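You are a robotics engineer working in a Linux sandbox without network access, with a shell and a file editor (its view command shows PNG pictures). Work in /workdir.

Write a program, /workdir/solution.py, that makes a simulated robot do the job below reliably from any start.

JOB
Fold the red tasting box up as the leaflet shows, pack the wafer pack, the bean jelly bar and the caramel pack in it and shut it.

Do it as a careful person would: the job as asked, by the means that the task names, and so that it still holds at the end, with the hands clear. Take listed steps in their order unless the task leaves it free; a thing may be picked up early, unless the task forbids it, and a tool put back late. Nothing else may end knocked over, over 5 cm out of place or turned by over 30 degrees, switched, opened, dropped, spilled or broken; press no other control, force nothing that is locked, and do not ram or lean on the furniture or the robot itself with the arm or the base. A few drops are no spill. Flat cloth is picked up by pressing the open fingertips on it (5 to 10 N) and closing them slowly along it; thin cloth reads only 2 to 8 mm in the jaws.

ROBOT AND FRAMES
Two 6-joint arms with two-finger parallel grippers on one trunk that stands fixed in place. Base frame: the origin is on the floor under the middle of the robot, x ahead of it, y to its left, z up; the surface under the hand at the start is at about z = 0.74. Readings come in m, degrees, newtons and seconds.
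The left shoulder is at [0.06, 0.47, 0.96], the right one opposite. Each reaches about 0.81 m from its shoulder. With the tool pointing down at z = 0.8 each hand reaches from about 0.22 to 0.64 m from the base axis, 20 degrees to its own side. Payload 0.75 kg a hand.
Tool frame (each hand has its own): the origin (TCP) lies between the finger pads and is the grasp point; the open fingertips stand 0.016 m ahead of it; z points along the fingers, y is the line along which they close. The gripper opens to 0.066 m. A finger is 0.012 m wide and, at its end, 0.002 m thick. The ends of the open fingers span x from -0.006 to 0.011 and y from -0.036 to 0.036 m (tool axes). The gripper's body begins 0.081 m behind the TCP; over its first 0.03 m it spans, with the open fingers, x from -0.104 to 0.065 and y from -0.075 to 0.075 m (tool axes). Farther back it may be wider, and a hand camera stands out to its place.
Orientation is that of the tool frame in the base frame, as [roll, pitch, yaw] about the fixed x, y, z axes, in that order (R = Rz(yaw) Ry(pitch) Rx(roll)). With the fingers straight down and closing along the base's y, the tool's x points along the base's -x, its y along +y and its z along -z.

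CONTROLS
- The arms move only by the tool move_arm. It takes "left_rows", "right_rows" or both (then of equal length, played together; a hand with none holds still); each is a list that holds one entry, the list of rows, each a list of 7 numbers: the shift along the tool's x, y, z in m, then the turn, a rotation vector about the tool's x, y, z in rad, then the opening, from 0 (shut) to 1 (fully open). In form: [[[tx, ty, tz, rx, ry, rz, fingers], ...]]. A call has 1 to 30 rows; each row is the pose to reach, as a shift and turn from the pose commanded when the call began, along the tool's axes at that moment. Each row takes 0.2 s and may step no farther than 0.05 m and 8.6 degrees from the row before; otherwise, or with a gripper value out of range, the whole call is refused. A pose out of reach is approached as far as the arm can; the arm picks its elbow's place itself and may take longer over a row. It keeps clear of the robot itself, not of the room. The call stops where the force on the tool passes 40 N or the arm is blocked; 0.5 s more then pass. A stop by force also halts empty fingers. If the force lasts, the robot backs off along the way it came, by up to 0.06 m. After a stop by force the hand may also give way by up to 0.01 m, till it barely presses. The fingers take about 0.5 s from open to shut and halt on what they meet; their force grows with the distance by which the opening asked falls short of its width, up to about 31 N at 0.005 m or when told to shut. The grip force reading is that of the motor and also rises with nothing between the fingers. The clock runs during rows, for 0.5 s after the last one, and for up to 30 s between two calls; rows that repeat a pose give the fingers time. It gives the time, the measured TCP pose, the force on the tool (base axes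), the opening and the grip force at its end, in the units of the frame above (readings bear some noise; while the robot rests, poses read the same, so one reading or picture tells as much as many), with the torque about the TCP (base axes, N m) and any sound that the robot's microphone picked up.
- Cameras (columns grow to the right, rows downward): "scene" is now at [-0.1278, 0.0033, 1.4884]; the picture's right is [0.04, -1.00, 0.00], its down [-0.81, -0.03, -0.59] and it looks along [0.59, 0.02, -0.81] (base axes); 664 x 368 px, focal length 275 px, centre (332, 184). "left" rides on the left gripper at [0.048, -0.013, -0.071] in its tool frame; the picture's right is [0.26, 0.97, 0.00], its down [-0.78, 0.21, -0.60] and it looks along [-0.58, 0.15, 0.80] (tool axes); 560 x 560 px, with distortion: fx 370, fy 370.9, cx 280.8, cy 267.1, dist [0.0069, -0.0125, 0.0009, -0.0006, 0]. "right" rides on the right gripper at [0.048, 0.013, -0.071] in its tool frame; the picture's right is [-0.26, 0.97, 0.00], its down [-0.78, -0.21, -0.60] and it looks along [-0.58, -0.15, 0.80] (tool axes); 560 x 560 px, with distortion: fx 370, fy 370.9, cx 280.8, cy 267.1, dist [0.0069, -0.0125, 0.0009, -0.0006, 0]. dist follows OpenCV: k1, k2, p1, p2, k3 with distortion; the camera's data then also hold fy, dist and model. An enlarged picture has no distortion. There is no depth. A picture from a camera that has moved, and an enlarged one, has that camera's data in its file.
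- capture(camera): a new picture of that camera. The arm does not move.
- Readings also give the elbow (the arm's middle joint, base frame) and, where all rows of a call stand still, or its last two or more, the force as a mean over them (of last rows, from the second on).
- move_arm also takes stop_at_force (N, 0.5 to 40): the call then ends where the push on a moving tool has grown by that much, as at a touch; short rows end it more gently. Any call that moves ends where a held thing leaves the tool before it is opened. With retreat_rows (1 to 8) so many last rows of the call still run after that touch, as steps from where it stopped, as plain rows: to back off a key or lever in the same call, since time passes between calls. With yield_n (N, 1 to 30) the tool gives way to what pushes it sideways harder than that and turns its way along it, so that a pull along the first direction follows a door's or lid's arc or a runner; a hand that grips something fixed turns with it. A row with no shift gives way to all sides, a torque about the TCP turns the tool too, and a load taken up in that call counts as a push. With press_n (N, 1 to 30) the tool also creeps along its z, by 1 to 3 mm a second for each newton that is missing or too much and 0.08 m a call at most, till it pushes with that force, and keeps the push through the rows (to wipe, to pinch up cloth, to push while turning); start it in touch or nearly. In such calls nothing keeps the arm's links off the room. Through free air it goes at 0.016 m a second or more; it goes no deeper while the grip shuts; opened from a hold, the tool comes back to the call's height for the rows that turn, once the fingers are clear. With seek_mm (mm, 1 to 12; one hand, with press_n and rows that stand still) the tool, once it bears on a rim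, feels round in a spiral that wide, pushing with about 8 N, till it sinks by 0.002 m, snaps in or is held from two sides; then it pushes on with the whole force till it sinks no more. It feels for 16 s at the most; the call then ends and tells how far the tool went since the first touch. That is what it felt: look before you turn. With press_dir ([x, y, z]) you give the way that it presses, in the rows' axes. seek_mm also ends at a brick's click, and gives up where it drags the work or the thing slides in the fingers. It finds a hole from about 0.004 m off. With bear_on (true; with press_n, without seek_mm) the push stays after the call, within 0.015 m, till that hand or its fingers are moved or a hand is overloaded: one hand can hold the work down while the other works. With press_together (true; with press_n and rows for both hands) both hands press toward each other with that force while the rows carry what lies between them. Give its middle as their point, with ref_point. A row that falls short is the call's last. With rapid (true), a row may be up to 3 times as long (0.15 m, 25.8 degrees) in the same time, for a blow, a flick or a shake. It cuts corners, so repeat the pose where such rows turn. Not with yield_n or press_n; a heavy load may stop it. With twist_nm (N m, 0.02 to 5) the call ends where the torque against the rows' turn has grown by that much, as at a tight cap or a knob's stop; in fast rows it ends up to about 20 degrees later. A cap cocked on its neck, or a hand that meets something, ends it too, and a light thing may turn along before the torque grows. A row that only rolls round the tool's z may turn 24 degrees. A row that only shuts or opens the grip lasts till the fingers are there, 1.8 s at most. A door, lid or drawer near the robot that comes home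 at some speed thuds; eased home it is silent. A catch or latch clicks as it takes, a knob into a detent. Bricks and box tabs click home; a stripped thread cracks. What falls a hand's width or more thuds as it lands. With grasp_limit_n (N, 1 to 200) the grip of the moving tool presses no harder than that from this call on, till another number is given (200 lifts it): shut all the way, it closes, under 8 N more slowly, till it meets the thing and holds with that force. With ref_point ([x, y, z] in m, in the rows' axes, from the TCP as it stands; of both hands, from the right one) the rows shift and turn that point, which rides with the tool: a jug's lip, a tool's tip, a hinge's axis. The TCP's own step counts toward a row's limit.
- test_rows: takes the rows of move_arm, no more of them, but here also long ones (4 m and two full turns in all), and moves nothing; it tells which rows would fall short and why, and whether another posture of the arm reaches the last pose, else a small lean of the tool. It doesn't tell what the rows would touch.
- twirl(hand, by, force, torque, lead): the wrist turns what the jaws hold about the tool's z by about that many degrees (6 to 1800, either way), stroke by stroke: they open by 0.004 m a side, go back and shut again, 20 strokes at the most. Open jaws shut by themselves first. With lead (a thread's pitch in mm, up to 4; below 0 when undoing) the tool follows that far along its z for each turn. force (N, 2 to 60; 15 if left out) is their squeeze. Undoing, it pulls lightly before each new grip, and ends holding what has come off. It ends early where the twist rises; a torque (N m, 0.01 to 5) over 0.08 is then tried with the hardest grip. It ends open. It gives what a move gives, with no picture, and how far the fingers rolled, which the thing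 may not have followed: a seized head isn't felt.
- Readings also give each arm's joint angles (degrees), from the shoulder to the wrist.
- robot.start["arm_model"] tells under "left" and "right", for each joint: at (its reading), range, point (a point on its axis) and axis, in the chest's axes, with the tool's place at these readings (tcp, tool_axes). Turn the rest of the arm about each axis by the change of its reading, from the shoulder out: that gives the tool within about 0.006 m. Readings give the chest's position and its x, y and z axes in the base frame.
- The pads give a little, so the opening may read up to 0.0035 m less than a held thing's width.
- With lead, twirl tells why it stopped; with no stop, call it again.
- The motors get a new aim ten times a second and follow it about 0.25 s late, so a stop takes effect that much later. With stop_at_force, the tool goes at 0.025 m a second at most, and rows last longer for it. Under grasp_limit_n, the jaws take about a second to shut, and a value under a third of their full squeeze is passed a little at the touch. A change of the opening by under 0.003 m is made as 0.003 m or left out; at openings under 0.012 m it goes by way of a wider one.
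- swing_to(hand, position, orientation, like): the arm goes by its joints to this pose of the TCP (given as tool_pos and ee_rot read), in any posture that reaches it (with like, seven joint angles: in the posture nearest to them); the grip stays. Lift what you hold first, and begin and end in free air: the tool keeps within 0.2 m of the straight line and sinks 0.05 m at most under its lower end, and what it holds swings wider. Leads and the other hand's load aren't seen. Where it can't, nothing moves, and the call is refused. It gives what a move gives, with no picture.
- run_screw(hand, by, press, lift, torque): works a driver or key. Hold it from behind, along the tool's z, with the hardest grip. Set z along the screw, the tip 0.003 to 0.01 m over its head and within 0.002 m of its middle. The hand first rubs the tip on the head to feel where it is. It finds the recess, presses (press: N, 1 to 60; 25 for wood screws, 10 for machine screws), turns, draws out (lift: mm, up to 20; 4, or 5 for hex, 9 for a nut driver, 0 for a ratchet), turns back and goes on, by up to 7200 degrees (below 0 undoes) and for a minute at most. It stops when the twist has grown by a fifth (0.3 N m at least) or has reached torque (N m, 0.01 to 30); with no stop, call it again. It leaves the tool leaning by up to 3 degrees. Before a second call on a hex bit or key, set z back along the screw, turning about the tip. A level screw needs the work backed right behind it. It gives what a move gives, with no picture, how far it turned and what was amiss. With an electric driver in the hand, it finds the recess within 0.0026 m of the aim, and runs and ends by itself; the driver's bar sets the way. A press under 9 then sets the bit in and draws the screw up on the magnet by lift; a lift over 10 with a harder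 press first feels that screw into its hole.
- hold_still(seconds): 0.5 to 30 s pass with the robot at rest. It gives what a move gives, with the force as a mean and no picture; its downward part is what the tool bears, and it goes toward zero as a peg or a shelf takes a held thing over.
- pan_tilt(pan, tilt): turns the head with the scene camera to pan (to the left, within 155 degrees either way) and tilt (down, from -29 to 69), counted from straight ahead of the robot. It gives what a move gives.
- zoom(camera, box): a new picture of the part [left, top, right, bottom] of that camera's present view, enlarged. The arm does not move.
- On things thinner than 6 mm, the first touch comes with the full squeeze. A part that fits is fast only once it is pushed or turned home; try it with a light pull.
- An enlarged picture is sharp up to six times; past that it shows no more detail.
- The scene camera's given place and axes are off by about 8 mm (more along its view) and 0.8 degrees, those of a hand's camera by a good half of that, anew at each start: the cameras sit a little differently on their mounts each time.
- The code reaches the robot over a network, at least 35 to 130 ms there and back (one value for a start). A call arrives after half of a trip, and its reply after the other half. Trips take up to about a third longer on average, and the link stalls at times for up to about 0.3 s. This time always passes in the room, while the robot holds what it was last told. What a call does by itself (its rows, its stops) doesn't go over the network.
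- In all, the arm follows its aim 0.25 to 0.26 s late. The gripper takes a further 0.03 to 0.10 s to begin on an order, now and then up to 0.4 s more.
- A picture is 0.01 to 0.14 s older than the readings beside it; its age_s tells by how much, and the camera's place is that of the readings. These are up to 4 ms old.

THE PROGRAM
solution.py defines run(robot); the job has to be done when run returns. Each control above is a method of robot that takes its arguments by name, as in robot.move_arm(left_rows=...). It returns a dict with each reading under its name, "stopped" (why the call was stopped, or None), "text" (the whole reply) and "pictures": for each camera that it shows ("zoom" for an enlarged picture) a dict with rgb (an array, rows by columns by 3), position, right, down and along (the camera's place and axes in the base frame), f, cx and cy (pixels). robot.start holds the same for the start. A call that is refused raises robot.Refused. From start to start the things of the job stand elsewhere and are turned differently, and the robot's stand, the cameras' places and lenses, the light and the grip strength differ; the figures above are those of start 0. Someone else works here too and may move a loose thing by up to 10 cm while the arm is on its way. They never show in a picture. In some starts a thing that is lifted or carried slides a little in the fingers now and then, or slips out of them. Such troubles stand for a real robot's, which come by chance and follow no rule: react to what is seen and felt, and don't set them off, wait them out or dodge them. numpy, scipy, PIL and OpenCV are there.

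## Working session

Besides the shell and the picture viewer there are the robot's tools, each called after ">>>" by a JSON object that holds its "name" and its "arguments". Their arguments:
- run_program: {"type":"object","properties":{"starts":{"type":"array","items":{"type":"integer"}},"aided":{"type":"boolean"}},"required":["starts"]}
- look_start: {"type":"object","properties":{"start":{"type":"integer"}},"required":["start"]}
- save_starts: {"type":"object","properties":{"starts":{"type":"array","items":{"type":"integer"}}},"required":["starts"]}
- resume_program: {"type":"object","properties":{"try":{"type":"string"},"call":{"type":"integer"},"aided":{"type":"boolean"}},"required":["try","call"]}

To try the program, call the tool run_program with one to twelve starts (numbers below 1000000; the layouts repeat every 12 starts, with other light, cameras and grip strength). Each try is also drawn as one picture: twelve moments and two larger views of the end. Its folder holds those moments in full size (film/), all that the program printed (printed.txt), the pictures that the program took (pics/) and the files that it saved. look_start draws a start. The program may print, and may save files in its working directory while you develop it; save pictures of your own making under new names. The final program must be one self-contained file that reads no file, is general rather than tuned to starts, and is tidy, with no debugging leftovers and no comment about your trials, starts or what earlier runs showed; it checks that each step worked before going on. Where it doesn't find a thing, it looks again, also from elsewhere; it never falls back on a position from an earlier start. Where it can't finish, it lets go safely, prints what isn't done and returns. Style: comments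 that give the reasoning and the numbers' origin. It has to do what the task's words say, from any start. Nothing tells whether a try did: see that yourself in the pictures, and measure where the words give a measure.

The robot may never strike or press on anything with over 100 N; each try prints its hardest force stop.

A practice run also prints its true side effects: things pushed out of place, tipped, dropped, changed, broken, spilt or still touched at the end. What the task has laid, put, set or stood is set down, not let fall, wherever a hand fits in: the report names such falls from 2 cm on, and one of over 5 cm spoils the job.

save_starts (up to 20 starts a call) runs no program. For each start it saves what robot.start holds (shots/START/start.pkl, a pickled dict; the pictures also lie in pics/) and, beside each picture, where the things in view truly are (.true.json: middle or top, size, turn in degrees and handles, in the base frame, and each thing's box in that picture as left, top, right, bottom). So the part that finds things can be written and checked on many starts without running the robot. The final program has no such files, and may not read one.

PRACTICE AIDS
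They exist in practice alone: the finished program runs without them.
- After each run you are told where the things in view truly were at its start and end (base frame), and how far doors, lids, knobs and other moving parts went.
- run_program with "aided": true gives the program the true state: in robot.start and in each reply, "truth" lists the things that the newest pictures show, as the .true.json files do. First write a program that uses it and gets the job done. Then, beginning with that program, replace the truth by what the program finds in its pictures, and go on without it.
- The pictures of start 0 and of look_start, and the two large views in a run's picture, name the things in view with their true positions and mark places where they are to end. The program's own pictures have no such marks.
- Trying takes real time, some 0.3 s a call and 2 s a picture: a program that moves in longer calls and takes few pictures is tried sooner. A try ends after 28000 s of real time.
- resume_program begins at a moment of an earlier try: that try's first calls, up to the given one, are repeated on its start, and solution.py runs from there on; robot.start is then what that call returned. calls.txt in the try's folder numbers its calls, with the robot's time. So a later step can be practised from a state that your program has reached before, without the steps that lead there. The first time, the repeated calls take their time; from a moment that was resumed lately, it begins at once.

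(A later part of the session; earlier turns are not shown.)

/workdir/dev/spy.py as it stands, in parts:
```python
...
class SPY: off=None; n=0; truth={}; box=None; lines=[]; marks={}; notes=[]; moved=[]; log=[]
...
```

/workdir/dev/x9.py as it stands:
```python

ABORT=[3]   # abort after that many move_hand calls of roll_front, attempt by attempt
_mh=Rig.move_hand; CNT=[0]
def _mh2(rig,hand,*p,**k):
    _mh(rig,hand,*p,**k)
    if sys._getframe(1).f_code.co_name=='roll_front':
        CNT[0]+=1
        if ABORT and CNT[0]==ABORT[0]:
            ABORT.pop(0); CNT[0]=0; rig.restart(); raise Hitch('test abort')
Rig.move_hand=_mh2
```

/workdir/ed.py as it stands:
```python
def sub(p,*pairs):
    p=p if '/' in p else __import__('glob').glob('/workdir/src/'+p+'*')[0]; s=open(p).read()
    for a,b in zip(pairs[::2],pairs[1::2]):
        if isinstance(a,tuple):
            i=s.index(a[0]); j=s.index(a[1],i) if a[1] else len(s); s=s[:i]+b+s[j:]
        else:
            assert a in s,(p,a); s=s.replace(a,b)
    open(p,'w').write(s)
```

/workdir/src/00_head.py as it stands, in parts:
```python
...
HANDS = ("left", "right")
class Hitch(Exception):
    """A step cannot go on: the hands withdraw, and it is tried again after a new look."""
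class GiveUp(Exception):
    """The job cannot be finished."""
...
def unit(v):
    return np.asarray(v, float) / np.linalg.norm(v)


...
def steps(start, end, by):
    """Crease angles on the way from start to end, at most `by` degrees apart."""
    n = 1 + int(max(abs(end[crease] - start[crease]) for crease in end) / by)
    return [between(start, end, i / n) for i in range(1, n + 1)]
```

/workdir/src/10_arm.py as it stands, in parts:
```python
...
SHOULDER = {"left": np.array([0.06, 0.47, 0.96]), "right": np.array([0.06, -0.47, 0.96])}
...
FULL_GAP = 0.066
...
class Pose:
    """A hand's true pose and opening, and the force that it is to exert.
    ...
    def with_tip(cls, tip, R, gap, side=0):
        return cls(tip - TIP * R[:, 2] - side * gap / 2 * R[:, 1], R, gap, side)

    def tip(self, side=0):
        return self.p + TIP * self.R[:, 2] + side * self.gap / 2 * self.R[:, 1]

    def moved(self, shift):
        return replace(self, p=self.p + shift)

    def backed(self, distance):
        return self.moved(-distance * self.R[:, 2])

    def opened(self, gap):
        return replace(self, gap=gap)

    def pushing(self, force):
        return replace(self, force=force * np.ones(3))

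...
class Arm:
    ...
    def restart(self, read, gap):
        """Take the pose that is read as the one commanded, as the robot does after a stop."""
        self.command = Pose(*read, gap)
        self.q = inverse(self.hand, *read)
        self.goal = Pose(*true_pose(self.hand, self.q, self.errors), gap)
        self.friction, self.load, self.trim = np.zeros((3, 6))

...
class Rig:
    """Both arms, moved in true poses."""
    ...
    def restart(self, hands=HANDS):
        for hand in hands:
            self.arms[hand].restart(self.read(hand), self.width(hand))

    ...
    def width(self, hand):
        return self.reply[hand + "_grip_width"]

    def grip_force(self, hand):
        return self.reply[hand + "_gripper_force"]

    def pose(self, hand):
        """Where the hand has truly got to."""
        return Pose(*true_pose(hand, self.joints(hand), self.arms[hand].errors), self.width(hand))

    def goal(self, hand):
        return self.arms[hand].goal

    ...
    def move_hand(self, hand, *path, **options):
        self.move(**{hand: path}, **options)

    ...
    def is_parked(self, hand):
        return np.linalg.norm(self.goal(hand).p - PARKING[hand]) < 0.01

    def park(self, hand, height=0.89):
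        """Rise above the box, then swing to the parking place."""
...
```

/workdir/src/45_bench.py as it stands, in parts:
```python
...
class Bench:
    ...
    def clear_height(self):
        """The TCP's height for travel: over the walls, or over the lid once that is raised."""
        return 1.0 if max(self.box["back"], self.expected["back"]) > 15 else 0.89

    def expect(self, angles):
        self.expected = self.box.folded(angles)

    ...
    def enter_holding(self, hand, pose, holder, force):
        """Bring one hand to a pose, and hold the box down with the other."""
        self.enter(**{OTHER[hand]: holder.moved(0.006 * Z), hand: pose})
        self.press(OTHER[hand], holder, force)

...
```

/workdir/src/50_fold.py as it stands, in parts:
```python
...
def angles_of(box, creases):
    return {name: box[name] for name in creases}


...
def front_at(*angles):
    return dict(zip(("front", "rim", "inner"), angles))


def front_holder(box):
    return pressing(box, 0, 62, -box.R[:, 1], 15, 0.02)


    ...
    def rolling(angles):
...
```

```bash
cd /workdir; cut -c1-150 runs/066_start213/log.txt | grep -v "park\|cpu\|window" | sed -n '9,70p'
```

```text
387 send<_mh2 L e-2,2,0 w20.1 g0.0 F23 | 376,11,0.6 
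388 send<_mh2 R e1,0,1 w34.8 g2.0 F9 | 376,11,0.6 N=90 F=90 nf=91 ff=91 fr=90 rim=98 in=59
389 send<_mh2 L e-2,1,0 w20.1 g0.0 F7 | 377,10,0.4 nf=90 ff=90
390 send<_mh2 R e1,-6,-4 w8.3 g33.5 F13 | 377,11,0.5 ff=90 rim=69 in=111
391 send<_mh2 L e2,-2,2 w28.1 g0.0 F6 | 377,11,0.6 
392 send<_mh2 L e4,-4,8 w28.1 g0.1 F13 | 377,11,0.5 
393 send<_mh2 L e2,-2,7 w28.1 g0.0 F11 | 377,11,0.5 
395 send<_mh2 R e2,2,1 w18.9 g1.9 F2 | 378,9,0.6 fr=89 in=99
396 send<_mh2 R e3,4,2 w34.2 g1.0 F9 | 379,4,0.6 fr=86 rim=65 in=83
397 send<_mh2 R e2,3,2 w49.1 g0.3 F4 | 379,19,0.4 N=88 F=89 nf=86 ff=87 fr=56 rim=52 in=65
398 send<_mh2 R e4,4,8 w49.1 g0.1 F5 | 380,24,0.7 fr=52
399 send<_mh2 R e3,2,7 w49.1 g0.2 F13 | 380,24,0.7 
## 401 roll_front>382,26,1.0 fr=52 rim=63 in=55 ERR rim+11 in-9 -0.4,+4.2,+0.1
== roll_front ()
402 swing<enter L e-1,0,-1 w28.1 g0.1 F8 | 380,24,0.7 
403 swing<enter R e0,-1,-1 w49.1 g0.1 F9 | 380,24,0.7 
404 send<enter L e-1,2,1 w19.6 g0.0 F4 R e1,0,0 w52.0 g0.1 F6 | 380,24,0.7 
406 send<_mh2 L e-3,3,0 w19.6 g0.1 F26 | 380,24,0.7 
407 send<_mh2 R e1,-11,-2 w39.4 g29.9 F17 | 380,24,0.7 N=90 F=90 nf=92 ff=93 fr=61 rim=26 in=95
408 send<_mh2 L e0,0,1 w19.6 g0.1 F5 | 381,24,0.7 ff=93
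409 send<_mh2 R e2,-11,-3 w39.4 g29.9 F9 | 381,27,1.0 nf=88 ff=88
410 send<_mh2 L e0,0,0 w19.6 g0.1 F22 | 381,27,1.1 
411 send<_mh2 R e0,-2,1 w54.6 g0.1 F5 | 381,27,1.0 N=88 F=88 nf=86 ff=87 fr=52 rim=42 in=64
412 send<_mh2 L e0,-2,-2 w19.6 g0.1 F6 | 381,27,1.1 
413 send<_mh2 L e0,-1,1 w19.6 g0.1 F12 | 381,27,1.1 
415 send<_mh2 R e0,0,1 w54.6 g0.1 F15 | 381,27,1.1 
## 417 roll_front>383,28,1.3 rim=52 ERR rim+11 in-8 +0.7,+3.9,+0.3
== shift ((0.376, 0.015, 0),)
418 swing<enter L e-1,1,-1 w19.6 g0.1 F12 | 381,27,1.0 
419 send<enter L e-1,0,0 w39.6 g0.0 F4 | 381,27,1.0 
421 send<_mh2 L e2,1,1 w39.6 g0.1 F5 | 381,27,1.0 
422 send<_mh2 L e3,2,0 w1.9 g33.3 F5 | 385,28,1.3 
423 send<_mh2 L e1,1,0 w1.9 g32.9 F12 | 376,14,0.1 
424 send<_mh2 L e0,0,0 w1.9 g33.4 F13 | 375,13,-0.0 
425 send<_mh2 L e0,-1,-1 w34.8 g0.2 F6 | 375,12,-0.0 
426 send<_mh2 L e0,-2,1 w34.8 g0.0 F14 | 375,12,-0.0 
## 428 shift>377,14,0.3  ERR rim+11 in-8 +0.8,+4.2,+0.3
== roll_front ()
429 swing<enter L e-1,1,-1 w34.8 g0.0 F10 | 375,13,-0.0 
430 swing<enter R e0,-1,-1 w54.6 g0.2 F7 | 375,12,-0.0 
431 send<enter L e-1,2,0 w19.9 g0.0 F4 R e-1,-1,0 w54.6 g0.0 F8 | 375,12,-0.0 
433 send<_mh2 L e-2,2,0 w19.9 g0.0 F28 | 375,12,0.0 
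434 send<_mh2 R e1,-10,-4 w39.3 g32.2 F19 | 375,12,-0.0 N=90 F=90 nf=91 ff=91 fr=62 rim=25 in=96
435 send<_mh2 L e-1,2,0 w19.9 g0.1 F10 | 375,12,-0.0 nf=91
436 send<_mh2 R e2,-11,-5 w39.3 g32.1 F12 | 377,14,0.2 nf=88 ff=88
437 send<_mh2 L e-1,1,0 w19.7 g0.0 F26 | 377,14,0.2 
438 send<_mh2 R e0,1,0 w54.2 g0.0 F6 | 376,14,0.2 N=88 F=88 nf=86 ff=87 fr=52 rim=42 in=64
439 send<_mh2 L e2,-1,0 w19.9 g0.0 F5 | 377,14,0.2 
440 send<_mh2 L e1,-2,-1 w19.9 g0.1 F11 | 377,14,0.2 
442 send<_mh2 R e0,2,1 w54.2 g0.0 F14 | 377,14,0.3 
## 444 roll_front>379,15,0.5  ERR rim+11 in-9 +0.5,+4.5,+0.2
== roll_front ()
445 swing<enter L e-1,1,-1 w19.9 g0.1 F11 | 377,14,0.2 
446 swing<enter R e0,-1,-1 w54.2 g0.1 F8 | 377,14,0.2 
447 send<enter L e-1,-1,-1 w19.9 g0.0 F4 R e-2,0,-1 w54.2 g0.1 F8 | 377,14,0.2 
449 send<_mh2 L e-1,0,0 w19.9 g0.0 F21 | 377,14,0.2 
450 send<_mh2 R e5,-8,0 w39.9 g30.8 F17 | 377,14,0.2 N=90 F=90 nf=91 ff=91 fr=64 rim=23 in=98
451 send<_mh2 L e-2,0,0 w19.9 g0.1 F2 | 377,14,0.2 nf=92 ff=92
452 send<_mh2 R e5,-10,-1 w39.9 g30.9 F17 | 378,14,0.2 
453 send<_mh2 L e-2,1,0 w20.1 g0.1 F16 | 378,14,0.2 
454 send<_mh2 R e3,0,2 w54.9 g0.1 F4 | 377,14,0.3 N=88 F=88 nf=86 ff=87 fr=52 rim=40 in=64
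455 send<_mh2 L e-3,0,-1 w19.9 g0.1 F6 | 377,14,0.3 
```

```bash
cd /workdir && cat > e4.py <<'E'
from ed import sub
sub('50',('    # The creases give way one after another','    else:\n        first = squeezing'),'''    # The creases give way one after another: the front's first, the inner wall's last.
    start = angles_of(box, front_at(0, 0, 0))
    stages = [front_at(88, 26, 22), front_at(88, 60, 25), front_at(88, 95, 26), front_at(89, 97, 45),
              front_at(89, 97, 62)]
    bench.expect(front_at(60, 50, 40))
    if box["front"] < 80:
        path = [rolling(angles) for a, b in zip(stages, stages[1:]) for angles in steps(a, b, 9)]
        if start["rim"] + start["inner"] < 75:
            path[:0] = map(rolling, [start, *steps(start, stages[0], 9)])
            first = path[0].moved(-0.01 * unit(path[0].force)).pushing(0)
        else:
            # An inner wall that hangs low from an earlier try would be pressed onto the ears.
            # The outer finger alone stands the front wall up first.
            path[:4] = [pose.pushing(5 * V) for pose in (rolling(stages[0]), *path[:4])]
            first = path[0].moved(-0.05 * V).pushing(0)
        bench.enter_holding("right", first.backed(0.02), front_holder(box), 14)
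        rig.clicks = 0
        rig.move_hand("right", first, *path, step=0.015)
''')
E
python3 e4.py; ./mk2 resume=063_start213:378 stages=2-2 x9.py
```

```text
2095 lines
```

>>> {"name": "resume_program", "arguments": {"try": "063_start213", "call": 378, "aided": true}}

```text
start 213: the program ran to its end; ended at 896 s after 68 calls; force stops 0; side effects: taster on the floor; picture: runs/067_start213/film.png
truly, at the start (base frame, m): red tasting box middle [0.445, -0.009, 0.741], turned -15.0 degrees; wafer pack middle [0.523, -0.274, 0.75], turned 7.0 degrees; red tasting box inside top [0.445, -0.007, 0.743], turned -15.0 degrees; bean jelly bar middle [0.37, -0.279, 0.75], turned -1.0 degrees; caramel pack middle [0.372, 0.453, 0.749], turned -5.0 degrees; red tasting box left back ear middle [0.361, 0.124, 0.741], turned to 0.0 degrees (shut 90.0, open 0.0); red tasting box left side middle [0.333, 0.022, 0.741], turned to 0.0 degrees (shut 90.0, open 0.0); red tasting box left lid wing middle [0.398, 0.222, 0.741], turned to 0.0 degrees (shut 90.0, open 0.0); red tasting box back wall middle [0.473, 0.094, 0.741], turned to -0.0 degrees (shut 90.0, open 0.0); red tasting box inner wall middle [0.402, -0.165, 0.741], turned to 0.0 degrees (shut 90.0, open 0.0); red tasting box lid middle [0.5, 0.191, 0.741], turned to 0.0 degrees (shut 90.0, open 0.0); red tasting box wall top middle [0.409, -0.138, 0.741], turned to -0.0 degrees (shut 90.0, open 0.0); red tasting box left front ear middle [0.304, -0.082, 0.741], turned to -0.0 degrees (shut 90.0, open 0.0); red tasting box front wall middle [0.416, -0.111, 0.741], turned to -0.0 degrees (shut 90.0, open 0.0); red tasting box right front ear middle [0.528, -0.143, 0.741], turned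 to -0.0 degrees (shut 90.0, open 0.0); red tasting box lid flap middle [0.525, 0.284, 0.741], turned to 0.0 degrees (shut 90.0, open 0.0)
truly, at the end (base frame, m): red tasting box middle [0.091, -0.581, 0.002], turned -43.0 degrees; wafer pack middle [0.523, -0.274, 0.75], turned 7.0 degrees; bean jelly bar middle [0.37, -0.279, 0.75], turned -1.0 degrees; caramel pack middle [0.372, 0.453, 0.749], turned -5.0 degrees; short divider middle [0.307, -0.467, 0.762], turned -90.0 degrees; short divider middle [0.343, -0.47, 0.762], turned -90.0 degrees; short divider middle [0.379, -0.47, 0.762], turned -90.0 degrees; short divider stand middle [0.343, -0.47, 0.748], turned -90.0 degrees; clear cover middle [0.52, -0.47, 0.775], turned -90.0 degrees; long divider middle [0.317, -0.76, 0.762], turned -90.0 degrees; long divider middle [0.353, -0.76, 0.762], turned -90.0 degrees; long divider stand middle [0.335, -0.76, 0.748], turned -90.0 degrees; wooden gift tray middle [0.5, -0.76, 0.757], turned -90.0 degrees
truly, parts that move: red tasting box left back ear turns from 90 (shut) to 0 (open) degrees: 0 at the start, 0 to 85.1 on the way, 85 at the end; red tasting box left side turns from 90 (shut) to 0 (open) degrees: 0 at the start, 0 to 90.3 on the way, 89.6 at the end; red tasting box left lid wing turns from 90 (shut) to 0 (open) degrees: 0 at the start, 0 to 0.2 on the way, 0.2 at the end; red tasting box back wall turns from 90 (shut) to 0 (open) degrees: -0 at the start, -0 to 0.6 on the way, 0.6 at the end; red tasting box inner wall turns from 90 (shut) to 0 (open) degrees: 0 at the start, 0 to 110.3 on the way, 78.5 at the end; red tasting box lid turns from 90 (shut) to 0 (open) degrees: 0 at the start, -0.2 to 0.8 on the way, 0.8 at the end; red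 tasting box wall top turns from 90 (shut) to 0 (open) degrees: -0 at the start, -0 to 97.7 on the way, 62.1 at the end; red tasting box left front ear turns from 90 (shut) to 0 (open) degrees: -0 at the start, -0 to 91.2 on the way, 89.3 at the end
roll_front: test abort; looking again
shift: the box has been moved; looking again
shift: the box has been moved; looking again
shift: the box has been moved; looking again
shift: the box has been moved; looking again
Stopped: the box cannot be brought into reach. Not done: front wall.
extra: {}
```

```bash
cd /workdir; cut -c1-150 runs/067_start213/log.txt | grep -v "park\|cpu\|window\|enter" | sed -n '6,45p'
```

```text
387 send<_mh2 L e-3,2,0 w20.1 g0.0 F25 | 376,11,0.6 
388 send<_mh2 R e2,0,1 w34.8 g2.6 F9 | 377,11,0.6 N=90 F=90 nf=91 ff=91 fr=90 rim=98 in=59
389 send<_mh2 L e-3,0,1 w19.9 g0.0 F6 | 377,9,0.4 nf=90 ff=90
390 send<_mh2 R e5,-5,-4 w8.5 g24.7 F8 | 379,12,0.6 ff=90 rim=70 in=110
391 send<_mh2 L e2,-1,2 w28.1 g0.1 F7 | 379,12,0.7 
392 send<_mh2 L e4,-4,9 w28.1 g0.0 F12 | 379,12,0.7 
393 send<_mh2 L e1,-2,8 w28.1 g0.1 F11 | 379,12,0.7 
395 send<_mh2 R e0,1,1 w18.4 g1.8 F5 | 380,9,0.7 fr=89 rim=72 in=98
396 send<_mh2 R e1,0,1 w33.5 g0.6 F5 | 380,1,0.7 fr=87 rim=67 in=82
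397 send<_mh2 R e2,1,6 w32.6 g1.7 F6 | 382,5,0.2 rim=65 in=84
398 send<_mh2 R e2,0,6 w32.5 g1.0 F14 | 363,-22,0.3 rim=64 in=84
## 402 roll_front>387,-464,12.0 N=102 F=20 fb=-33 nf=-2 ff=49 fr=47 rim=-1 in=0 lid=-10 nw=27 fw=39 fl=-15 ERR N+12 F-70 fb-117 nf-91 ff-40 fr-38 rim-
== shift ((0.376, 0.015, 0),)
406 send<_mh2 R e-1,0,-1 w47.9 g0.0 F4 | 296,-390,-1.9 
407 send<_mh2 R e0,-1,1 w47.9 g0.0 F6 | 296,-390,-1.9 
408 send<_mh2 R e1,1,1 w47.9 g0.0 F8 | 296,-390,-1.9 
## 413 shift>367,-471,-141.4 N=110 F=93 nb=169 fb=2 nf=-9 ff=-2 fr=56 in=-11 bk=-61 lid=15 nw=6 fw=87 fl=-8 ERR N+20 nb+84 fb-82 nf-98 ff-91 fr-29 rim
== shift ((0.376, 0.015, 0),)
417 send<_mh2 R e-1,-2,-1 w47.4 g0.1 F3 | 296,-390,-1.9 
418 send<_mh2 R e0,0,0 w47.4 g0.1 F8 | 296,-390,-1.9 
419 send<_mh2 R e-1,0,1 w47.4 g0.1 F8 | 296,-390,-1.9 
## 424 shift>365,-474,-143.7 N=105 nf=95 rim=-7 in=5 nw=11 ERR N+15 nb+87 fb-83 nf+6 ff-89 fr-32 rim-69 in-74 bk-64 lid+15 nw+11 fw+88 fl-8 +68.4,-81.
== shift ((0.376, 0.015, 0),)
428 send<_mh2 R e-1,1,0 w47.8 g0.1 F5 | 296,-390,-1.9 
429 send<_mh2 R e0,2,2 w47.8 g0.0 F9 | 296,-390,-1.9 
430 send<_mh2 R e0,0,0 w47.8 g0.0 F9 | 296,-390,-1.9 
## 435 shift>363,-472,-145.0 ff=93 rim=14 in=-23 bk=-72 lid=22 nw=22 fl=109 ERR N+16 nb+84 fb-83 nf+7 ff+4 fr-30 rim-48 in-101 bk-73 lid+21 nw+22 fw+9
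== shift ((0.376, 0.015, 0),)
439 send<_mh2 R e-3,-2,-1 w47.8 g0.1 F4 | 296,-390,-1.9 
440 send<_mh2 R e-1,1,-1 w47.8 g0.0 F9 | 296,-390,-1.9 
441 send<_mh2 R e0,1,-1 w47.8 g0.1 F8 | 296,-390,-1.9 
## 446 shift>364,-475,-145.3 ff=83 fr=66 rim=4 in=-33 fw=110 ERR N+18 nb+84 fb-83 nf+10 ff-6 fr-19 rim-58 in-111 bk-73 lid+21 nw+26 fw+110 fl+109 +67.
```

```bash
cd /workdir && cat > e5.py <<'E'
from ed import sub
sub('45',('            for hand in [hand for hand in HANDS if not rig.is_parked(hand)]:','                except Hitch:'),'''            # A hand that grips goes first, while the other may still be holding the box down.
            for hand in sorted((hand for hand in HANDS if not rig.is_parked(hand)), key=rig.grip_force)[::-1]:
                pose = rig.goal(hand).pushing(0)
                # Bent card springs after the jaws, and a newton's grip would carry the box off.
                gap = FULL_GAP if rig.grip_force(hand) > 0.4 else np.clip(rig.width(hand) + 0.008, 0.02, FULL_GAP)
                # Along the fingers first; where the other arm is in the way, homeward or up.
                direction = (-pose.R[:, 2], unit(SHOULDER[hand] - pose.p), Z)[way_out % 3]
                try:
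                    rig.move_hand(hand, pose, pose.opened(gap))
                    rig.move_hand(hand, pose.opened(gap).moved(0.05 * direction))
                    rig.park(hand, self.clear_height())
''')
E
python3 e5.py; ./mk2 resume=063_start213:378 stages=2-2 x9.py
```

```text
2093 lines
```

>>> {"name": "resume_program", "arguments": {"try": "063_start213", "call": 378, "aided": true}}

```text
start 213: the program ran to its end; ended at 831 s after 85 calls; force stops 0; side effects: none; picture: runs/068_start213/film.png
truly, at the start (base frame, m): red tasting box middle [0.445, -0.009, 0.741], turned -15.0 degrees; wafer pack middle [0.523, -0.274, 0.75], turned 7.0 degrees; red tasting box inside top [0.445, -0.007, 0.743], turned -15.0 degrees; bean jelly bar middle [0.37, -0.279, 0.75], turned -1.0 degrees; caramel pack middle [0.372, 0.453, 0.749], turned -5.0 degrees; red tasting box left back ear middle [0.361, 0.124, 0.741], turned to 0.0 degrees (shut 90.0, open 0.0); red tasting box left side middle [0.333, 0.022, 0.741], turned to 0.0 degrees (shut 90.0, open 0.0); red tasting box left lid wing middle [0.398, 0.222, 0.741], turned to 0.0 degrees (shut 90.0, open 0.0); red tasting box back wall middle [0.473, 0.094, 0.741], turned to -0.0 degrees (shut 90.0, open 0.0); red tasting box inner wall middle [0.402, -0.165, 0.741], turned to 0.0 degrees (shut 90.0, open 0.0); red tasting box lid middle [0.5, 0.191, 0.741], turned to 0.0 degrees (shut 90.0, open 0.0); red tasting box wall top middle [0.409, -0.138, 0.741], turned to -0.0 degrees (shut 90.0, open 0.0); red tasting box left front ear middle [0.304, -0.082, 0.741], turned to -0.0 degrees (shut 90.0, open 0.0); red tasting box front wall middle [0.416, -0.111, 0.741], turned to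 -0.0 degrees (shut 90.0, open 0.0); red tasting box right front ear middle [0.528, -0.143, 0.741], turned to -0.0 degrees (shut 90.0, open 0.0); red tasting box lid flap middle [0.525, 0.284, 0.741], turned to 0.0 degrees (shut 90.0, open 0.0)
truly, at the end (base frame, m): red tasting box middle [0.382, 0.012, 0.741], turned 2.0 degrees; wafer pack middle [0.523, -0.274, 0.75], turned 7.0 degrees; red tasting box inside top [0.382, 0.014, 0.743], turned 2.0 degrees; bean jelly bar middle [0.37, -0.279, 0.75], turned -1.0 degrees; caramel pack middle [0.372, 0.453, 0.749], turned -5.0 degrees; short divider middle [0.307, -0.47, 0.762], turned -90.0 degrees; short divider middle [0.343, -0.47, 0.762], turned -90.0 degrees; short divider middle [0.379, -0.47, 0.762], turned -90.0 degrees; short divider stand middle [0.343, -0.47, 0.748], turned -90.0 degrees; red tasting box lid flap middle [0.372, 0.316, 0.742], turned to 0.2 degrees (shut 90.0, open 0.0); clear cover middle [0.52, -0.47, 0.775], turned -90.0 degrees; red tasting box left lid wing middle [0.269, 0.219, 0.742], turned to 0.2 degrees (shut 90.0, open 0.0); red tasting box lid middle [0.375, 0.219, 0.742], turned to -0.2 degrees (shut 90.0, open 0.0); long divider middle [0.317, -0.76, 0.762], turned -90.0 degrees; long divider middle [0.353, -0.76, 0.762], turned -90.0 degrees; long divider stand middle [0.335, -0.76, 0.748], turned -90.0 degrees
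truly, parts that move: red tasting box left back ear turns from 90 (shut) to 0 (open) degrees: 0 at the start, 0 to 85.1 on the way, 85 at the end; red tasting box left side turns from 90 (shut) to 0 (open) degrees: 0 at the start, 0 to 90.3 on the way, 87.6 at the end; red tasting box left lid wing turns from 90 (shut) to 0 (open) degrees: 0 at the start, 0 to 0.2 on the way, 0.2 at the end; red tasting box back wall turns from 90 (shut) to 0 (open) degrees: -0 at the start, -0 to 0.6 on the way, 0.2 at the end; red tasting box inner wall turns from 90 (shut) to 0 (open) degrees: 0 at the start, 0 to 109.7 on the way, 62 at the end; red tasting box lid turns from 90 (shut) to 0 (open) degrees: 0 at the start, -0.6 to 0 on the way, -0.2 at the end; red tasting box wall top turns from 90 (shut) to 0 (open) degrees: -0 at the start, -0 to 97.8 on the way, 40.6 at the end; red tasting box left front ear turns from 90 (shut) to 0 (open) degrees: -0 at the start, -0 to 91.3 on the way, 86.1 at the end
roll_front: test abort; looking again
Stopped: locking the front wall has not worked. Not done: front wall.
extra: {'roll_front': 5}
```

```bash
cd /workdir; cut -c1-150 runs/068_start213/log.txt | grep -v "park\|cpu\|window\|enter" | sed -n '9,40p'
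```

```text
390 send<_mh2 R e4,-8,-4 w8.3 g33.0 F13 | 379,9,0.8 ff=90 rim=70 in=110
391 send<_mh2 R e1,2,0 w66.0 g0.1 F10 | 379,9,0.8 rim=70 in=109
392 send<_mh2 R e3,3,7 w66.0 g0.1 F5 | 379,9,0.8 
393 send<_mh2 R e2,3,6 w66.0 g0.1 F13 | 379,9,0.8 
395 send<_mh2 L e0,-1,1 w28.1 g0.0 F6 | 379,9,0.8 
396 send<_mh2 L e4,-3,9 w28.1 g0.1 F12 | 379,9,0.8 
397 send<_mh2 L e2,-3,9 w28.1 g0.0 F12 | 379,9,0.8 
## 399 roll_front>380,10,1.1 fr=52 rim=63 in=53 ERR rim-7 in-9 -0.4,+4.0,-0.0
== roll_front ()
404 send<_mh2 L e-1,2,0 w20.2 g0.0 F21 | 379,9,0.8 
405 send<_mh2 R e3,-9,-4 w39.3 g32.5 F15 | 379,9,0.8 N=90 F=90 nf=90 ff=90 fr=63 rim=24 in=97
406 send<_mh2 L e-1,1,1 w20.2 g0.1 F2 | 379,9,0.8 nf=91 ff=91
407 send<_mh2 R e4,-10,-5 w39.3 g31.7 F9 | 379,11,1.0 nf=89 ff=89
408 send<_mh2 L e-1,1,0 w20.4 g0.6 F24 | 379,11,1.0 nf=88
409 send<_mh2 R e0,1,2 w54.2 g0.0 F5 | 379,11,1.0 N=88 F=88 nf=86 ff=87 fr=52 rim=41 in=62
410 send<_mh2 L e-2,1,1 w20.2 g0.1 F7 | 379,11,1.0 
411 send<_mh2 L e0,0,1 w20.2 g0.1 F11 | 379,11,1.0 
413 send<_mh2 R e0,2,2 w54.2 g0.0 F14 | 379,11,1.0 
## 415 roll_front>381,12,1.3 in=38 ERR rim+25 in-24 +0.2,+3.8,+0.1
== roll_front ()
420 send<_mh2 L e-1,2,0 w20.1 g0.0 F21 | 379,11,0.9 
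421 send<_mh2 R e0,-11,-6 w38.8 g32.8 F16 | 379,11,1.0 N=89 F=89 nf=88 ff=88 fr=60 rim=28 in=93
422 send<_mh2 L e-1,2,0 w20.2 g0.0 F5 | 380,11,1.0 
423 send<_mh2 R e0,-13,-7 w38.8 g32.8 F9 | 380,11,1.1 
424 send<_mh2 L e0,2,0 w20.2 g0.2 F21 | 380,12,1.2 
425 send<_mh2 R e-4,0,-1 w53.7 g0.1 F5 | 380,12,1.2 N=88 F=88 nf=86 fr=52 rim=41 in=62
426 send<_mh2 L e0,-2,-1 w20.2 g0.0 F5 | 380,12,1.2 
427 send<_mh2 L e1,-4,0 w20.2 g0.0 F12 | 380,12,1.2 
429 send<_mh2 R e-4,1,0 w53.7 g0.0 F15 | 380,12,1.2 
## 431 roll_front>382,13,1.5 rim=61 in=45 ERR rim+20 in-17 +1.2,+4.2,+0.3
== roll_front ()
436 send<_mh2 L e0,1,0 w20.2 g0.0 F23 | 380,12,1.2 
```

```bash
cd /workdir && cat > dev/x9.py <<'E'

ABORT=[3]   # abort after that many move_hand calls of roll_front, attempt by attempt
_mh=Rig.move_hand; CNT=[0]; N=[0]
def _mh2(rig,hand,*p,**k):
    mine=sys._getframe(1).f_code.co_name=='roll_front'
    if mine and not ABORT and len(p)>8:
        N[0]+=1
        if N[0]>1: raise GiveUp('enough')
        for q in p:
            _mh(rig,hand,q,**k); b=SPY.box; t=rig.pose(hand); f=lambda x:((x-b.p-np.r_[SPY.off[:2],0])@b.R*1000)[1:].round().astype(int)
            print(f(q.tip(-1)),f(q.tip(1)),'>',f(t.tip(-1)),f(t.tip(1)),f'g{rig.grip_force(hand):.0f}',[round(b[n]) for n in('front','rim','inner')])
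    else: _mh(rig,hand,*p,**k)
    if mine:
        CNT[0]+=1
        if ABORT and CNT[0]==ABORT[0]:
            ABORT.pop(0); CNT[0]=0; rig.restart(); raise Hitch('test abort')
Rig.move_hand=_mh2
E
./mk2 resume=063_start213:378 stages=2-2 x9.py
```

```text
2100 lines
```

>>> {"name": "resume_program", "arguments": {"try": "063_start213", "call": 378, "aided": true}}

```text
start 213: the program ran to its end; ended at 758 s after 56 calls; force stops 0; side effects: taster is still touched; picture: runs/069_start213/film.png
truly, at the start (base frame, m): red tasting box middle [0.445, -0.009, 0.741], turned -15.0 degrees; wafer pack middle [0.523, -0.274, 0.75], turned 7.0 degrees; red tasting box inside top [0.445, -0.007, 0.743], turned -15.0 degrees; bean jelly bar middle [0.37, -0.279, 0.75], turned -1.0 degrees; caramel pack middle [0.372, 0.453, 0.749], turned -5.0 degrees; red tasting box left back ear middle [0.361, 0.124, 0.741], turned to 0.0 degrees (shut 90.0, open 0.0); red tasting box left side middle [0.333, 0.022, 0.741], turned to 0.0 degrees (shut 90.0, open 0.0); red tasting box left lid wing middle [0.398, 0.222, 0.741], turned to 0.0 degrees (shut 90.0, open 0.0); red tasting box back wall middle [0.473, 0.094, 0.741], turned to -0.0 degrees (shut 90.0, open 0.0); red tasting box inner wall middle [0.402, -0.165, 0.741], turned to 0.0 degrees (shut 90.0, open 0.0); red tasting box lid middle [0.5, 0.191, 0.741], turned to 0.0 degrees (shut 90.0, open 0.0); red tasting box wall top middle [0.409, -0.138, 0.741], turned to -0.0 degrees (shut 90.0, open 0.0); red tasting box left front ear middle [0.304, -0.082, 0.741], turned to -0.0 degrees (shut 90.0, open 0.0); red tasting box front wall middle [0.416, -0.111, 0.741], turned to -0.0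 degrees (shut 90.0, open 0.0); red tasting box right front ear middle [0.528, -0.143, 0.741], turned to -0.0 degrees (shut 90.0, open 0.0); red tasting box lid flap middle [0.525, 0.284, 0.741], turned to 0.0 degrees (shut 90.0, open 0.0)
truly, at the end (base frame, m): red tasting box middle [0.378, 0.014, 0.741], turned 1.0 degrees; wafer pack middle [0.523, -0.274, 0.75], turned 7.0 degrees; red tasting box inside top [0.378, 0.016, 0.743], turned 1.0 degrees; bean jelly bar middle [0.37, -0.279, 0.75], turned -1.0 degrees; caramel pack middle [0.372, 0.453, 0.749], turned -5.0 degrees; red tasting box back wall middle [0.377, 0.121, 0.742], turned to 0.3 degrees (shut 90.0, open 0.0); red tasting box wall top middle [0.38, -0.097, 0.784], turned to 41.9 degrees (shut 90.0, open 0.0); red tasting box inner wall middle [0.379, -0.075, 0.797], turned to 61.6 degrees (shut 90.0, open 0.0); red tasting box right back ear middle [0.442, 0.096, 0.767], turned to 84.3 degrees (shut 90.0, open 0.0); red tasting box left back ear middle [0.312, 0.094, 0.767], turned to 85.0 degrees (shut 90.0, open 0.0); red tasting box front wall middle [0.379, -0.082, 0.761], turned to 52.0 degrees (shut 90.0, open 0.0); red tasting box left front ear middle [0.316, -0.067, 0.767], turned to 86.1 degrees (shut 90.0, open 0.0); red tasting box right side middle [0.471, 0.015, 0.766], turned to 88.4 degrees (shut 90.0, open 0.0); red tasting box left side middle [0.286, 0.013, 0.766], turned to 87.7 degrees (shut 90.0, open 0.0); red tasting box lid middle [0.376, 0.222, 0.742], turned to -0.3 degrees (shut 90.0, open 0.0); red tasting box right lid wing middle [0.482, 0.226, 0.742], turned to 0.1 degrees (shut 90.0, open 0.0)
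truly, parts that move: red tasting box left back ear turns from 90 (shut) to 0 (open) degrees: 0 at the start, 0 to 85.1 on the way, 85 at the end; red tasting box left side turns from 90 (shut) to 0 (open) degrees: 0 at the start, 0 to 90.4 on the way, 87.7 at the end; red tasting box left lid wing turns from 90 (shut) to 0 (open) degrees: 0 at the start, 0 to 0.2 on the way, 0.2 at the end; red tasting box back wall turns from 90 (shut) to 0 (open) degrees: -0 at the start, -0 to 0.3 on the way, 0.3 at the end; red tasting box inner wall turns from 90 (shut) to 0 (open) degrees: 0 at the start, 0 to 110.2 on the way, 61.6 at the end; red tasting box lid turns from 90 (shut) to 0 (open) degrees: 0 at the start, -0.4 to 0 on the way, -0.3 at the end; red tasting box wall top turns from 90 (shut) to 0 (open) degrees: -0 at the start, -0 to 97.7 on the way, 41.9 at the end; red tasting box left front ear turns from 90 (shut) to 0 (open) degrees: -0 at the start, -0 to 91.5 on the way, 86.1 at the end
roll_front: test abort; looking again
[-132   36] [-97  86] > [-132   36] [-97  86] g0 [51, 52, 62]
[-82  36] [-47  86] > [-79  38] [-44  88] g2 [90, 52, 62]
[-81  36] [-42  80] > [-79  36] [-40  80] g2 [90, 52, 62]
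[-81  36] [-37  74] > [-79  36] [-35  75] g2 [90, 52, 62]
[-81  35] [-34  67] > [-79  37] [-32  68] g1 [90, 52, 62]
[-81  35] [-32  59] > [-79  37] [-29  62] g2 [90, 52, 62]
[-81  31] [-31  52] > [-88  24] [-39  44] g0 [68, 52, 62]
[-82  26] [-31  44] > [-89  19] [-39  36] g1 [64, 52, 62]
[-83  22] [-32  37] > [-93  15] [-41  29] g0 [61, 52, 62]
[-86  18] [-35  30] > [-97  11] [-44  22] g0 [57, 52, 62]
[-87  16] [-37  25] > [-98   9] [-48  16] g0 [57, 52, 62]
[-88  14] [-40  21] > [-100    8] [-53  13] g0 [56, 52, 62]
[-89  13] [-44  17] > [-102    7] [-57   9] g0 [56, 52, 62]
[-88  12] [-49  13] > [-103    7] [-62   6] g9 [57, 44, 74]
[-88  11] [-54  10] > [-104    7] [-65   4] g33 [59, 30, 90]
Stopped: enough. Not done: front wall.
extra: {'roll_front': 3}
```

```bash
cd /workdir && cat > e6.py <<'E'
from ed import sub
sub('50','''            # The outer finger alone stands the front wall up first.
            path[:4] = [pose.pushing(5 * V) for pose in (rolling(stages[0]), *path[:4])]
''','''            # The outer finger stands the front wall up first, and keeps it so.
            path = [pose.pushing(4 * V + pose.force * Z / 2) for pose in (rolling(stages[0]), *path)]
''')
E
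python3 e6.py; ./mk2 resume=063_start213:378 stages=2-2 x9.py
```

```text
2100 lines
```

>>> {"name": "resume_program", "arguments": {"try": "063_start213", "call": 378, "aided": true}}

```text
start 213: the program ran to its end; ended at 790 s after 72 calls; force stops 0; side effects: taster is still touched; picture: runs/070_start213/film.png
truly, at the start (base frame, m): red tasting box middle [0.445, -0.009, 0.741], turned -15.0 degrees; wafer pack middle [0.523, -0.274, 0.75], turned 7.0 degrees; red tasting box inside top [0.445, -0.007, 0.743], turned -15.0 degrees; bean jelly bar middle [0.37, -0.279, 0.75], turned -1.0 degrees; caramel pack middle [0.372, 0.453, 0.749], turned -5.0 degrees; red tasting box left back ear middle [0.361, 0.124, 0.741], turned to 0.0 degrees (shut 90.0, open 0.0); red tasting box left side middle [0.333, 0.022, 0.741], turned to 0.0 degrees (shut 90.0, open 0.0); red tasting box left lid wing middle [0.398, 0.222, 0.741], turned to 0.0 degrees (shut 90.0, open 0.0); red tasting box back wall middle [0.473, 0.094, 0.741], turned to -0.0 degrees (shut 90.0, open 0.0); red tasting box inner wall middle [0.402, -0.165, 0.741], turned to 0.0 degrees (shut 90.0, open 0.0); red tasting box lid middle [0.5, 0.191, 0.741], turned to 0.0 degrees (shut 90.0, open 0.0); red tasting box wall top middle [0.409, -0.138, 0.741], turned to -0.0 degrees (shut 90.0, open 0.0); red tasting box left front ear middle [0.304, -0.082, 0.741], turned to -0.0 degrees (shut 90.0, open 0.0); red tasting box front wall middle [0.416, -0.111, 0.741], turned to -0.0 degrees (shut 90.0, open 0.0); red tasting box right front ear middle [0.528, -0.143, 0.741], turned to -0.0 degrees (shut 90.0, open 0.0); red tasting box lid flap middle [0.525, 0.284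, 0.741], turned to 0.0 degrees (shut 90.0, open 0.0)
truly, at the end (base frame, m): red tasting box middle [0.387, 0.015, 0.741], turned 0.0 degrees; wafer pack middle [0.523, -0.274, 0.75], turned 7.0 degrees; red tasting box inside top [0.387, 0.017, 0.743], turned 0.0 degrees; bean jelly bar middle [0.37, -0.279, 0.75], turned -1.0 degrees; caramel pack middle [0.372, 0.453, 0.749], turned -5.0 degrees; red tasting box back wall middle [0.386, 0.122, 0.742], turned to 0.3 degrees (shut 90.0, open 0.0); red tasting box wall top middle [0.388, -0.098, 0.783], turned to 27.3 degrees (shut 90.0, open 0.0); red tasting box inner wall middle [0.388, -0.079, 0.801], turned to 64.5 degrees (shut 90.0, open 0.0); red tasting box right back ear middle [0.451, 0.097, 0.767], turned to 84.3 degrees (shut 90.0, open 0.0); red tasting box left back ear middle [0.321, 0.095, 0.767], turned to 84.8 degrees (shut 90.0, open 0.0); red tasting box front wall middle [0.388, -0.082, 0.761], turned to 51.3 degrees (shut 90.0, open 0.0); red tasting box right front ear middle [0.451, -0.064, 0.767], turned to 87.1 degrees (shut 90.0, open 0.0); red tasting box left front ear middle [0.324, -0.065, 0.767], turned to 86.1 degrees (shut 90.0, open 0.0); red tasting box right side middle [0.479, 0.016, 0.766], turned to 88.1 degrees (shut 90.0, open 0.0); red tasting box left side middle [0.294, 0.015, 0.766], turned to 87.3 degrees (shut 90.0, open 0.0); red tasting box lid middle [0.385, 0.223, 0.742], turned to -0.4 degrees (shut 90.0, open 0.0)
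truly, parts that move: red tasting box left back ear turns from 90 (shut) to 0 (open) degrees: 0 at the start, 0 to 85.1 on the way, 84.8 at the end; red tasting box left side turns from 90 (shut) to 0 (open) degrees: 0 at the start, 0 to 90.4 on the way, 87.3 at the end; red tasting box left lid wing turns from 90 (shut) to 0 (open) degrees: 0 at the start, 0 to 0.2 on the way, 0.2 at the end; red tasting box back wall turns from 90 (shut) to 0 (open) degrees: -0 at the start, -0.2 to 0.4 on the way, 0.3 at the end; red tasting box inner wall turns from 90 (shut) to 0 (open) degrees: 0 at the start, 0 to 110.4 on the way, 64.5 at the end; red tasting box lid turns from 90 (shut) to 0 (open) degrees: 0 at the start, -0.4 to 0.1 on the way, -0.4 at the end; red tasting box wall top turns from 90 (shut) to 0 (open) degrees: -0 at the start, -0 to 98 on the way, 27.3 at the end; red tasting box left front ear turns from 90 (shut) to 0 (open) degrees: -0 at the start, -0 to 91.7 on the way, 86.1 at the end
roll_front: test abort; looking again
[-132   36] [-97  86] > [-132   34] [-97  85] g0 [51, 41, 63]
[-82  36] [-47  86] > [-82  33] [-46  83] g1 [86, 41, 63]
[-81  36] [-42  80] > [-81  31] [-42  74] g2 [87, 41, 63]
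[-81  36] [-37  74] > [-80  31] [-36  70] g1 [88, 41, 63]
[-81  35] [-34  67] > [-80  32] [-33  63] g2 [90, 41, 63]
[-81  35] [-32  59] > [-80  32] [-30  57] g2 [89, 41, 63]
[-81  31] [-31  52] > [-81  28] [-29  50] g2 [88, 41, 63]
[-82  26] [-31  44] > [-80  24] [-30  42] g1 [89, 47, 63]
[-84  22] [-32  37] > [-84  19] [-32  34] g2 [78, 49, 63]
[-86  18] [-35  30] > [-85  15] [-33  27] g1 [74, 49, 63]
[-87  16] [-37  25] > [-85  14] [-35  23] g1 [73, 49, 63]
[-88  14] [-40  21] > [-84  12] [-36  18] g1 [75, 49, 63]
[-89  13] [-44  17] > [-85  12] [-40  16] g1 [76, 49, 63]
[-89  12] [-49  13] > [-84  12] [-42  13] g11 [79, 27, 87]
[-88  11] [-54  10] > [-86  11] [-47  10] g32 [80, 9, 109]
Stopped: enough. Not done: front wall.
extra: {'roll_front': 4}
```

```bash
cd /workdir; cut -c1-150 runs/070_start213/log.txt | grep -v "park\|cpu\|window\|enter" | sed -n '32,50p'
```

```text
423 send<_mh2 R e-4,0,-5 w58.8 g1.8 F8 | 382,17,0.4 
424 send<_mh2 R e-4,1,-4 w58.7 g1.0 F9 | 382,17,0.4 fr=88
425 send<_mh2 R e-4,1,-4 w56.1 g1.6 F13 | 382,17,0.4 fr=90
426 send<_mh2 R e-4,1,-2 w55.9 g1.6 F13 | 382,17,0.4 
427 send<_mh2 R e-4,1,-2 w56.1 g1.7 F14 | 382,17,0.4 fr=88
428 send<_mh2 R e-5,1,-2 w53.6 g1.0 F14 | 382,17,0.4 fr=89 rim=47
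429 send<_mh2 R e-5,0,-3 w53.6 g1.8 F16 | 382,17,0.4 nf=88 ff=88 fr=78 rim=49
430 send<_mh2 R e-6,2,-3 w53.4 g1.1 F15 | 382,17,0.4 fr=74
431 send<_mh2 R e-6,2,-2 w50.7 g1.0 F15 | 382,17,0.4 
432 send<_mh2 R e-6,4,-2 w48.1 g0.8 F15 | 382,17,0.4 fr=75
433 send<_mh2 R e-7,4,-1 w45.2 g0.9 F14 | 382,17,0.4 fr=76
434 send<_mh2 R e-7,5,0 w41.8 g11.1 F12 | 382,17,0.4 fr=79 rim=27 in=87
435 send<_mh2 R e-7,5,0 w38.9 g32.4 F18 | 382,17,0.4 fr=80 rim=9 in=109
436 send<_mh2 L e0,1,1 w20.2 g0.1 F6 | 382,20,0.4 fr=78 in=110
437 send<_mh2 R e-2,-1,-1 w38.8 g32.1 F7 | 387,15,0.5 
438 send<_mh2 L e1,0,0 w20.1 g0.1 F21 | 387,15,0.5 
439 send<_mh2 R e-4,1,-2 w53.7 g0.0 F5 | 387,15,0.5 nf=86 ff=87 fr=51 rim=27 in=64
440 send<_mh2 L e0,0,0 w20.2 g0.2 F6 | 387,15,0.5 
441 send<_mh2 L e0,-2,1 w20.2 g0.1 F12 | 387,15,0.5 
```

```bash
cd /workdir && grep -v "park\|cpu\|window\|enter" runs/070_start213/log.txt | sed -n '7,26p' | cut -c1-140; cat > e6.py <<'E'
from ed import sub
sub('50',('            # An inner wall that hangs low','            first = path[0].moved(-0.05'),'''            # After an earlier try the inner wall hangs low. The outer finger stands the front
            # wall up and keeps it so; with narrower jaws the other does not miss the inner wall.
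            path = [Pose.with_tip(pose.tip(-1), pose.R, min(pose.gap, 0.043), -1).pushing(3 * V - 2 * Z)
                    for pose in (rolling(stages[0]), *path)]
''')
E
python3 e6.py; ./mk2 resume=063_start213:378 stages=2-2 x9.py
```

```text
388 send<_mh2 R e1,0,1 w34.7 g2.0 F11 | 377,11,0.5 N=90 F=90 nf=92 ff=92 fr=90 rim=98 in=58
389 send<_mh2 L e-2,0,0 w20.1 g0.0 F2 | 377,10,0.5 nf=91 ff=91
390 send<_mh2 R e4,-4,-2 w8.7 g23.6 F9 | 378,13,0.7 N=90 F=90 nf=90 ff=90 rim=70 in=110
391 send<_mh2 R e1,1,0 w65.6 g0.1 F12 | 378,13,0.7 rim=70 in=109
392 send<_mh2 R e2,1,6 w65.6 g0.0 F5 | 378,13,0.7 
393 send<_mh2 R e2,1,6 w65.6 g0.2 F14 | 378,13,0.7 
395 send<_mh2 L e0,0,0 w28.1 g0.1 F6 | 378,13,0.7 
396 send<_mh2 L e4,-4,10 w28.1 g0.1 F12 | 378,13,0.7 
397 send<_mh2 L e3,-2,8 w28.1 g0.1 F11 | 378,14,0.7 
## 399 roll_front>380,15,1.0 F=90 nf=78 fr=90 rim=118 in=-13 ERR nf-12 ff-7 rim+48 in-121 +0.6,+4.2,+0.3
== roll_front ()
404 send<_mh2 L e-2,1,0 w20.2 g0.1 F22 | 378,14,0.7 
405 send<_mh2 R e1,0,1 w50.0 g0.2 F4 | 378,14,0.7 
406 send<_mh2 L e-2,0,1 w20.2 g0.1 F5 | 378,13,0.7 
407 send<_mh2 R e5,-7,-1 w39.9 g32.6 F13 | 382,17,0.4 ff=88 fr=64 rim=24 in=96
408 send<_mh2 L e-1,0,0 w20.2 g0.0 F18 | 382,17,0.4 
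409 send<_mh2 R e1,-1,2 w54.9 g0.1 F5 | 382,17,0.4 N=88 F=88 fr=51 rim=41 in=63
410 send<_mh2 L e-1,-2,2 w20.2 g0.0 F5 | 382,17,0.4 
411 send<_mh2 L e-1,-2,3 w20.2 g0.0 F11 | 382,17,0.4 
413 send<_mh2 R e0,0,3 w54.9 g0.1 F15 | 382,17,0.4 
2101 lines
```

>>> {"name": "resume_program", "arguments": {"try": "063_start213", "call": 378, "aided": true}}

```text
start 213: the program ran to its end; ended at 751 s after 54 calls; force stops 0; side effects: none; picture: runs/071_start213/film.png
truly, at the start (base frame, m): red tasting box middle [0.445, -0.009, 0.741], turned -15.0 degrees; wafer pack middle [0.523, -0.274, 0.75], turned 7.0 degrees; red tasting box inside top [0.445, -0.007, 0.743], turned -15.0 degrees; bean jelly bar middle [0.37, -0.279, 0.75], turned -1.0 degrees; caramel pack middle [0.372, 0.453, 0.749], turned -5.0 degrees; red tasting box left back ear middle [0.361, 0.124, 0.741], turned to 0.0 degrees (shut 90.0, open 0.0); red tasting box left side middle [0.333, 0.022, 0.741], turned to 0.0 degrees (shut 90.0, open 0.0); red tasting box left lid wing middle [0.398, 0.222, 0.741], turned to 0.0 degrees (shut 90.0, open 0.0); red tasting box back wall middle [0.473, 0.094, 0.741], turned to -0.0 degrees (shut 90.0, open 0.0); red tasting box inner wall middle [0.402, -0.165, 0.741], turned to 0.0 degrees (shut 90.0, open 0.0); red tasting box lid middle [0.5, 0.191, 0.741], turned to 0.0 degrees (shut 90.0, open 0.0); red tasting box wall top middle [0.409, -0.138, 0.741], turned to -0.0 degrees (shut 90.0, open 0.0); red tasting box left front ear middle [0.304, -0.082, 0.741], turned to -0.0 degrees (shut 90.0, open 0.0); red tasting box front wall middle [0.416, -0.111, 0.741], turned to -0.0 degrees (shut 90.0, open 0.0); red tasting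 box right front ear middle [0.528, -0.143, 0.741], turned to -0.0 degrees (shut 90.0, open 0.0); red tasting box lid flap middle [0.525, 0.284, 0.741], turned to 0.0 degrees (shut 90.0, open 0.0)
truly, at the end (base frame, m): red tasting box middle [0.383, 0.012, 0.741], turned 1.0 degrees; wafer pack middle [0.523, -0.274, 0.75], turned 7.0 degrees; red tasting box inside top [0.383, 0.014, 0.743], turned 1.0 degrees; bean jelly bar middle [0.37, -0.279, 0.75], turned -1.0 degrees; caramel pack middle [0.372, 0.453, 0.749], turned -5.0 degrees; short divider middle [0.307, -0.47, 0.762], turned -90.0 degrees; short divider middle [0.343, -0.47, 0.762], turned -90.0 degrees; short divider middle [0.379, -0.47, 0.762], turned -90.0 degrees; short divider stand middle [0.343, -0.47, 0.748], turned -90.0 degrees; clear cover middle [0.52, -0.47, 0.775], turned -90.0 degrees; red tasting box lid flap middle [0.379, 0.316, 0.742], turned to 0.2 degrees (shut 90.0, open 0.0); red tasting box left lid wing middle [0.275, 0.221, 0.742], turned to 0.2 degrees (shut 90.0, open 0.0); red tasting box lid middle [0.381, 0.22, 0.742], turned to -0.1 degrees (shut 90.0, open 0.0); long divider middle [0.317, -0.76, 0.762], turned -90.0 degrees; long divider middle [0.353, -0.76, 0.762], turned -90.0 degrees; long divider stand middle [0.335, -0.76, 0.748], turned -90.0 degrees
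truly, parts that move: red tasting box left back ear turns from 90 (shut) to 0 (open) degrees: 0 at the start, 0 to 85.1 on the way, 84.1 at the end; red tasting box left side turns from 90 (shut) to 0 (open) degrees: 0 at the start, 0 to 90.3 on the way, 88.7 at the end; red tasting box left lid wing turns from 90 (shut) to 0 (open) degrees: 0 at the start, 0 to 0.2 on the way, 0.2 at the end; red tasting box back wall turns from 90 (shut) to 0 (open) degrees: -0 at the start, -0 to 1.3 on the way, 0.1 at the end; red tasting box inner wall turns from 90 (shut) to 0 (open) degrees: 0 at the start, 0 to 111.1 on the way, 100.1 at the end; red tasting box lid turns from 90 (shut) to 0 (open) degrees: 0 at the start, -0.3 to 0 on the way, -0.1 at the end; red tasting box wall top turns from 90 (shut) to 0 (open) degrees: -0 at the start, -0 to 97.6 on the way, 78.9 at the end; red tasting box left front ear turns from 90 (shut) to 0 (open) degrees: -0 at the start, -0 to 91 on the way, 89.6 at the end
roll_front: test abort; looking again
[-132   36] [-107   71] > [-132   35] [-107   71] g0 [50, 52, 56]
[-82  36] [-57  71] > [-83  34] [-58  70] g1 [84, 52, 56]
[-81  36] [-52  68] > [-82  31] [-53  63] g1 [84, 52, 56]
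[-81  36] [-49  64] > [-82  31] [-49  60] g1 [85, 52, 56]
[-81  35] [-45  59] > [-82  32] [-46  57] g1 [85, 52, 56]
[-81  35] [-42  54] > [-81  33] [-42  53] g1 [88, 52, 56]
[-81  31] [-41  47] > [-82  30] [-42  47] g1 [86, 53, 56]
[-82  26] [-41  41] > [-80  27] [-42  40] g1 [89, 57, 60]
[-83  22] [-42  34] > [-82  23] [-42  35] g1 [84, 62, 65]
[-86  18] [-44  27] > [-81  20] [-41  29] g1 [85, 62, 70]
[-87  16] [-44  24] > [-81  18] [-40  26] g1 [85, 62, 73]
[-88  14] [-45  20] > [-81  16] [-40  22] g1 [86, 62, 74]
[-89  13] [-46  16] > [-81  14] [-39  18] g1 [85, 62, 74]
[-88  12] [-49  13] > [-81  13] [-42  14] g1 [86, 62, 79]
[-88  11] [-54  10] > [-81  12] [-47  11] g1 [87, 67, 81]
The box is folded, packed and shut.
extra: {'roll_front': 2}
```

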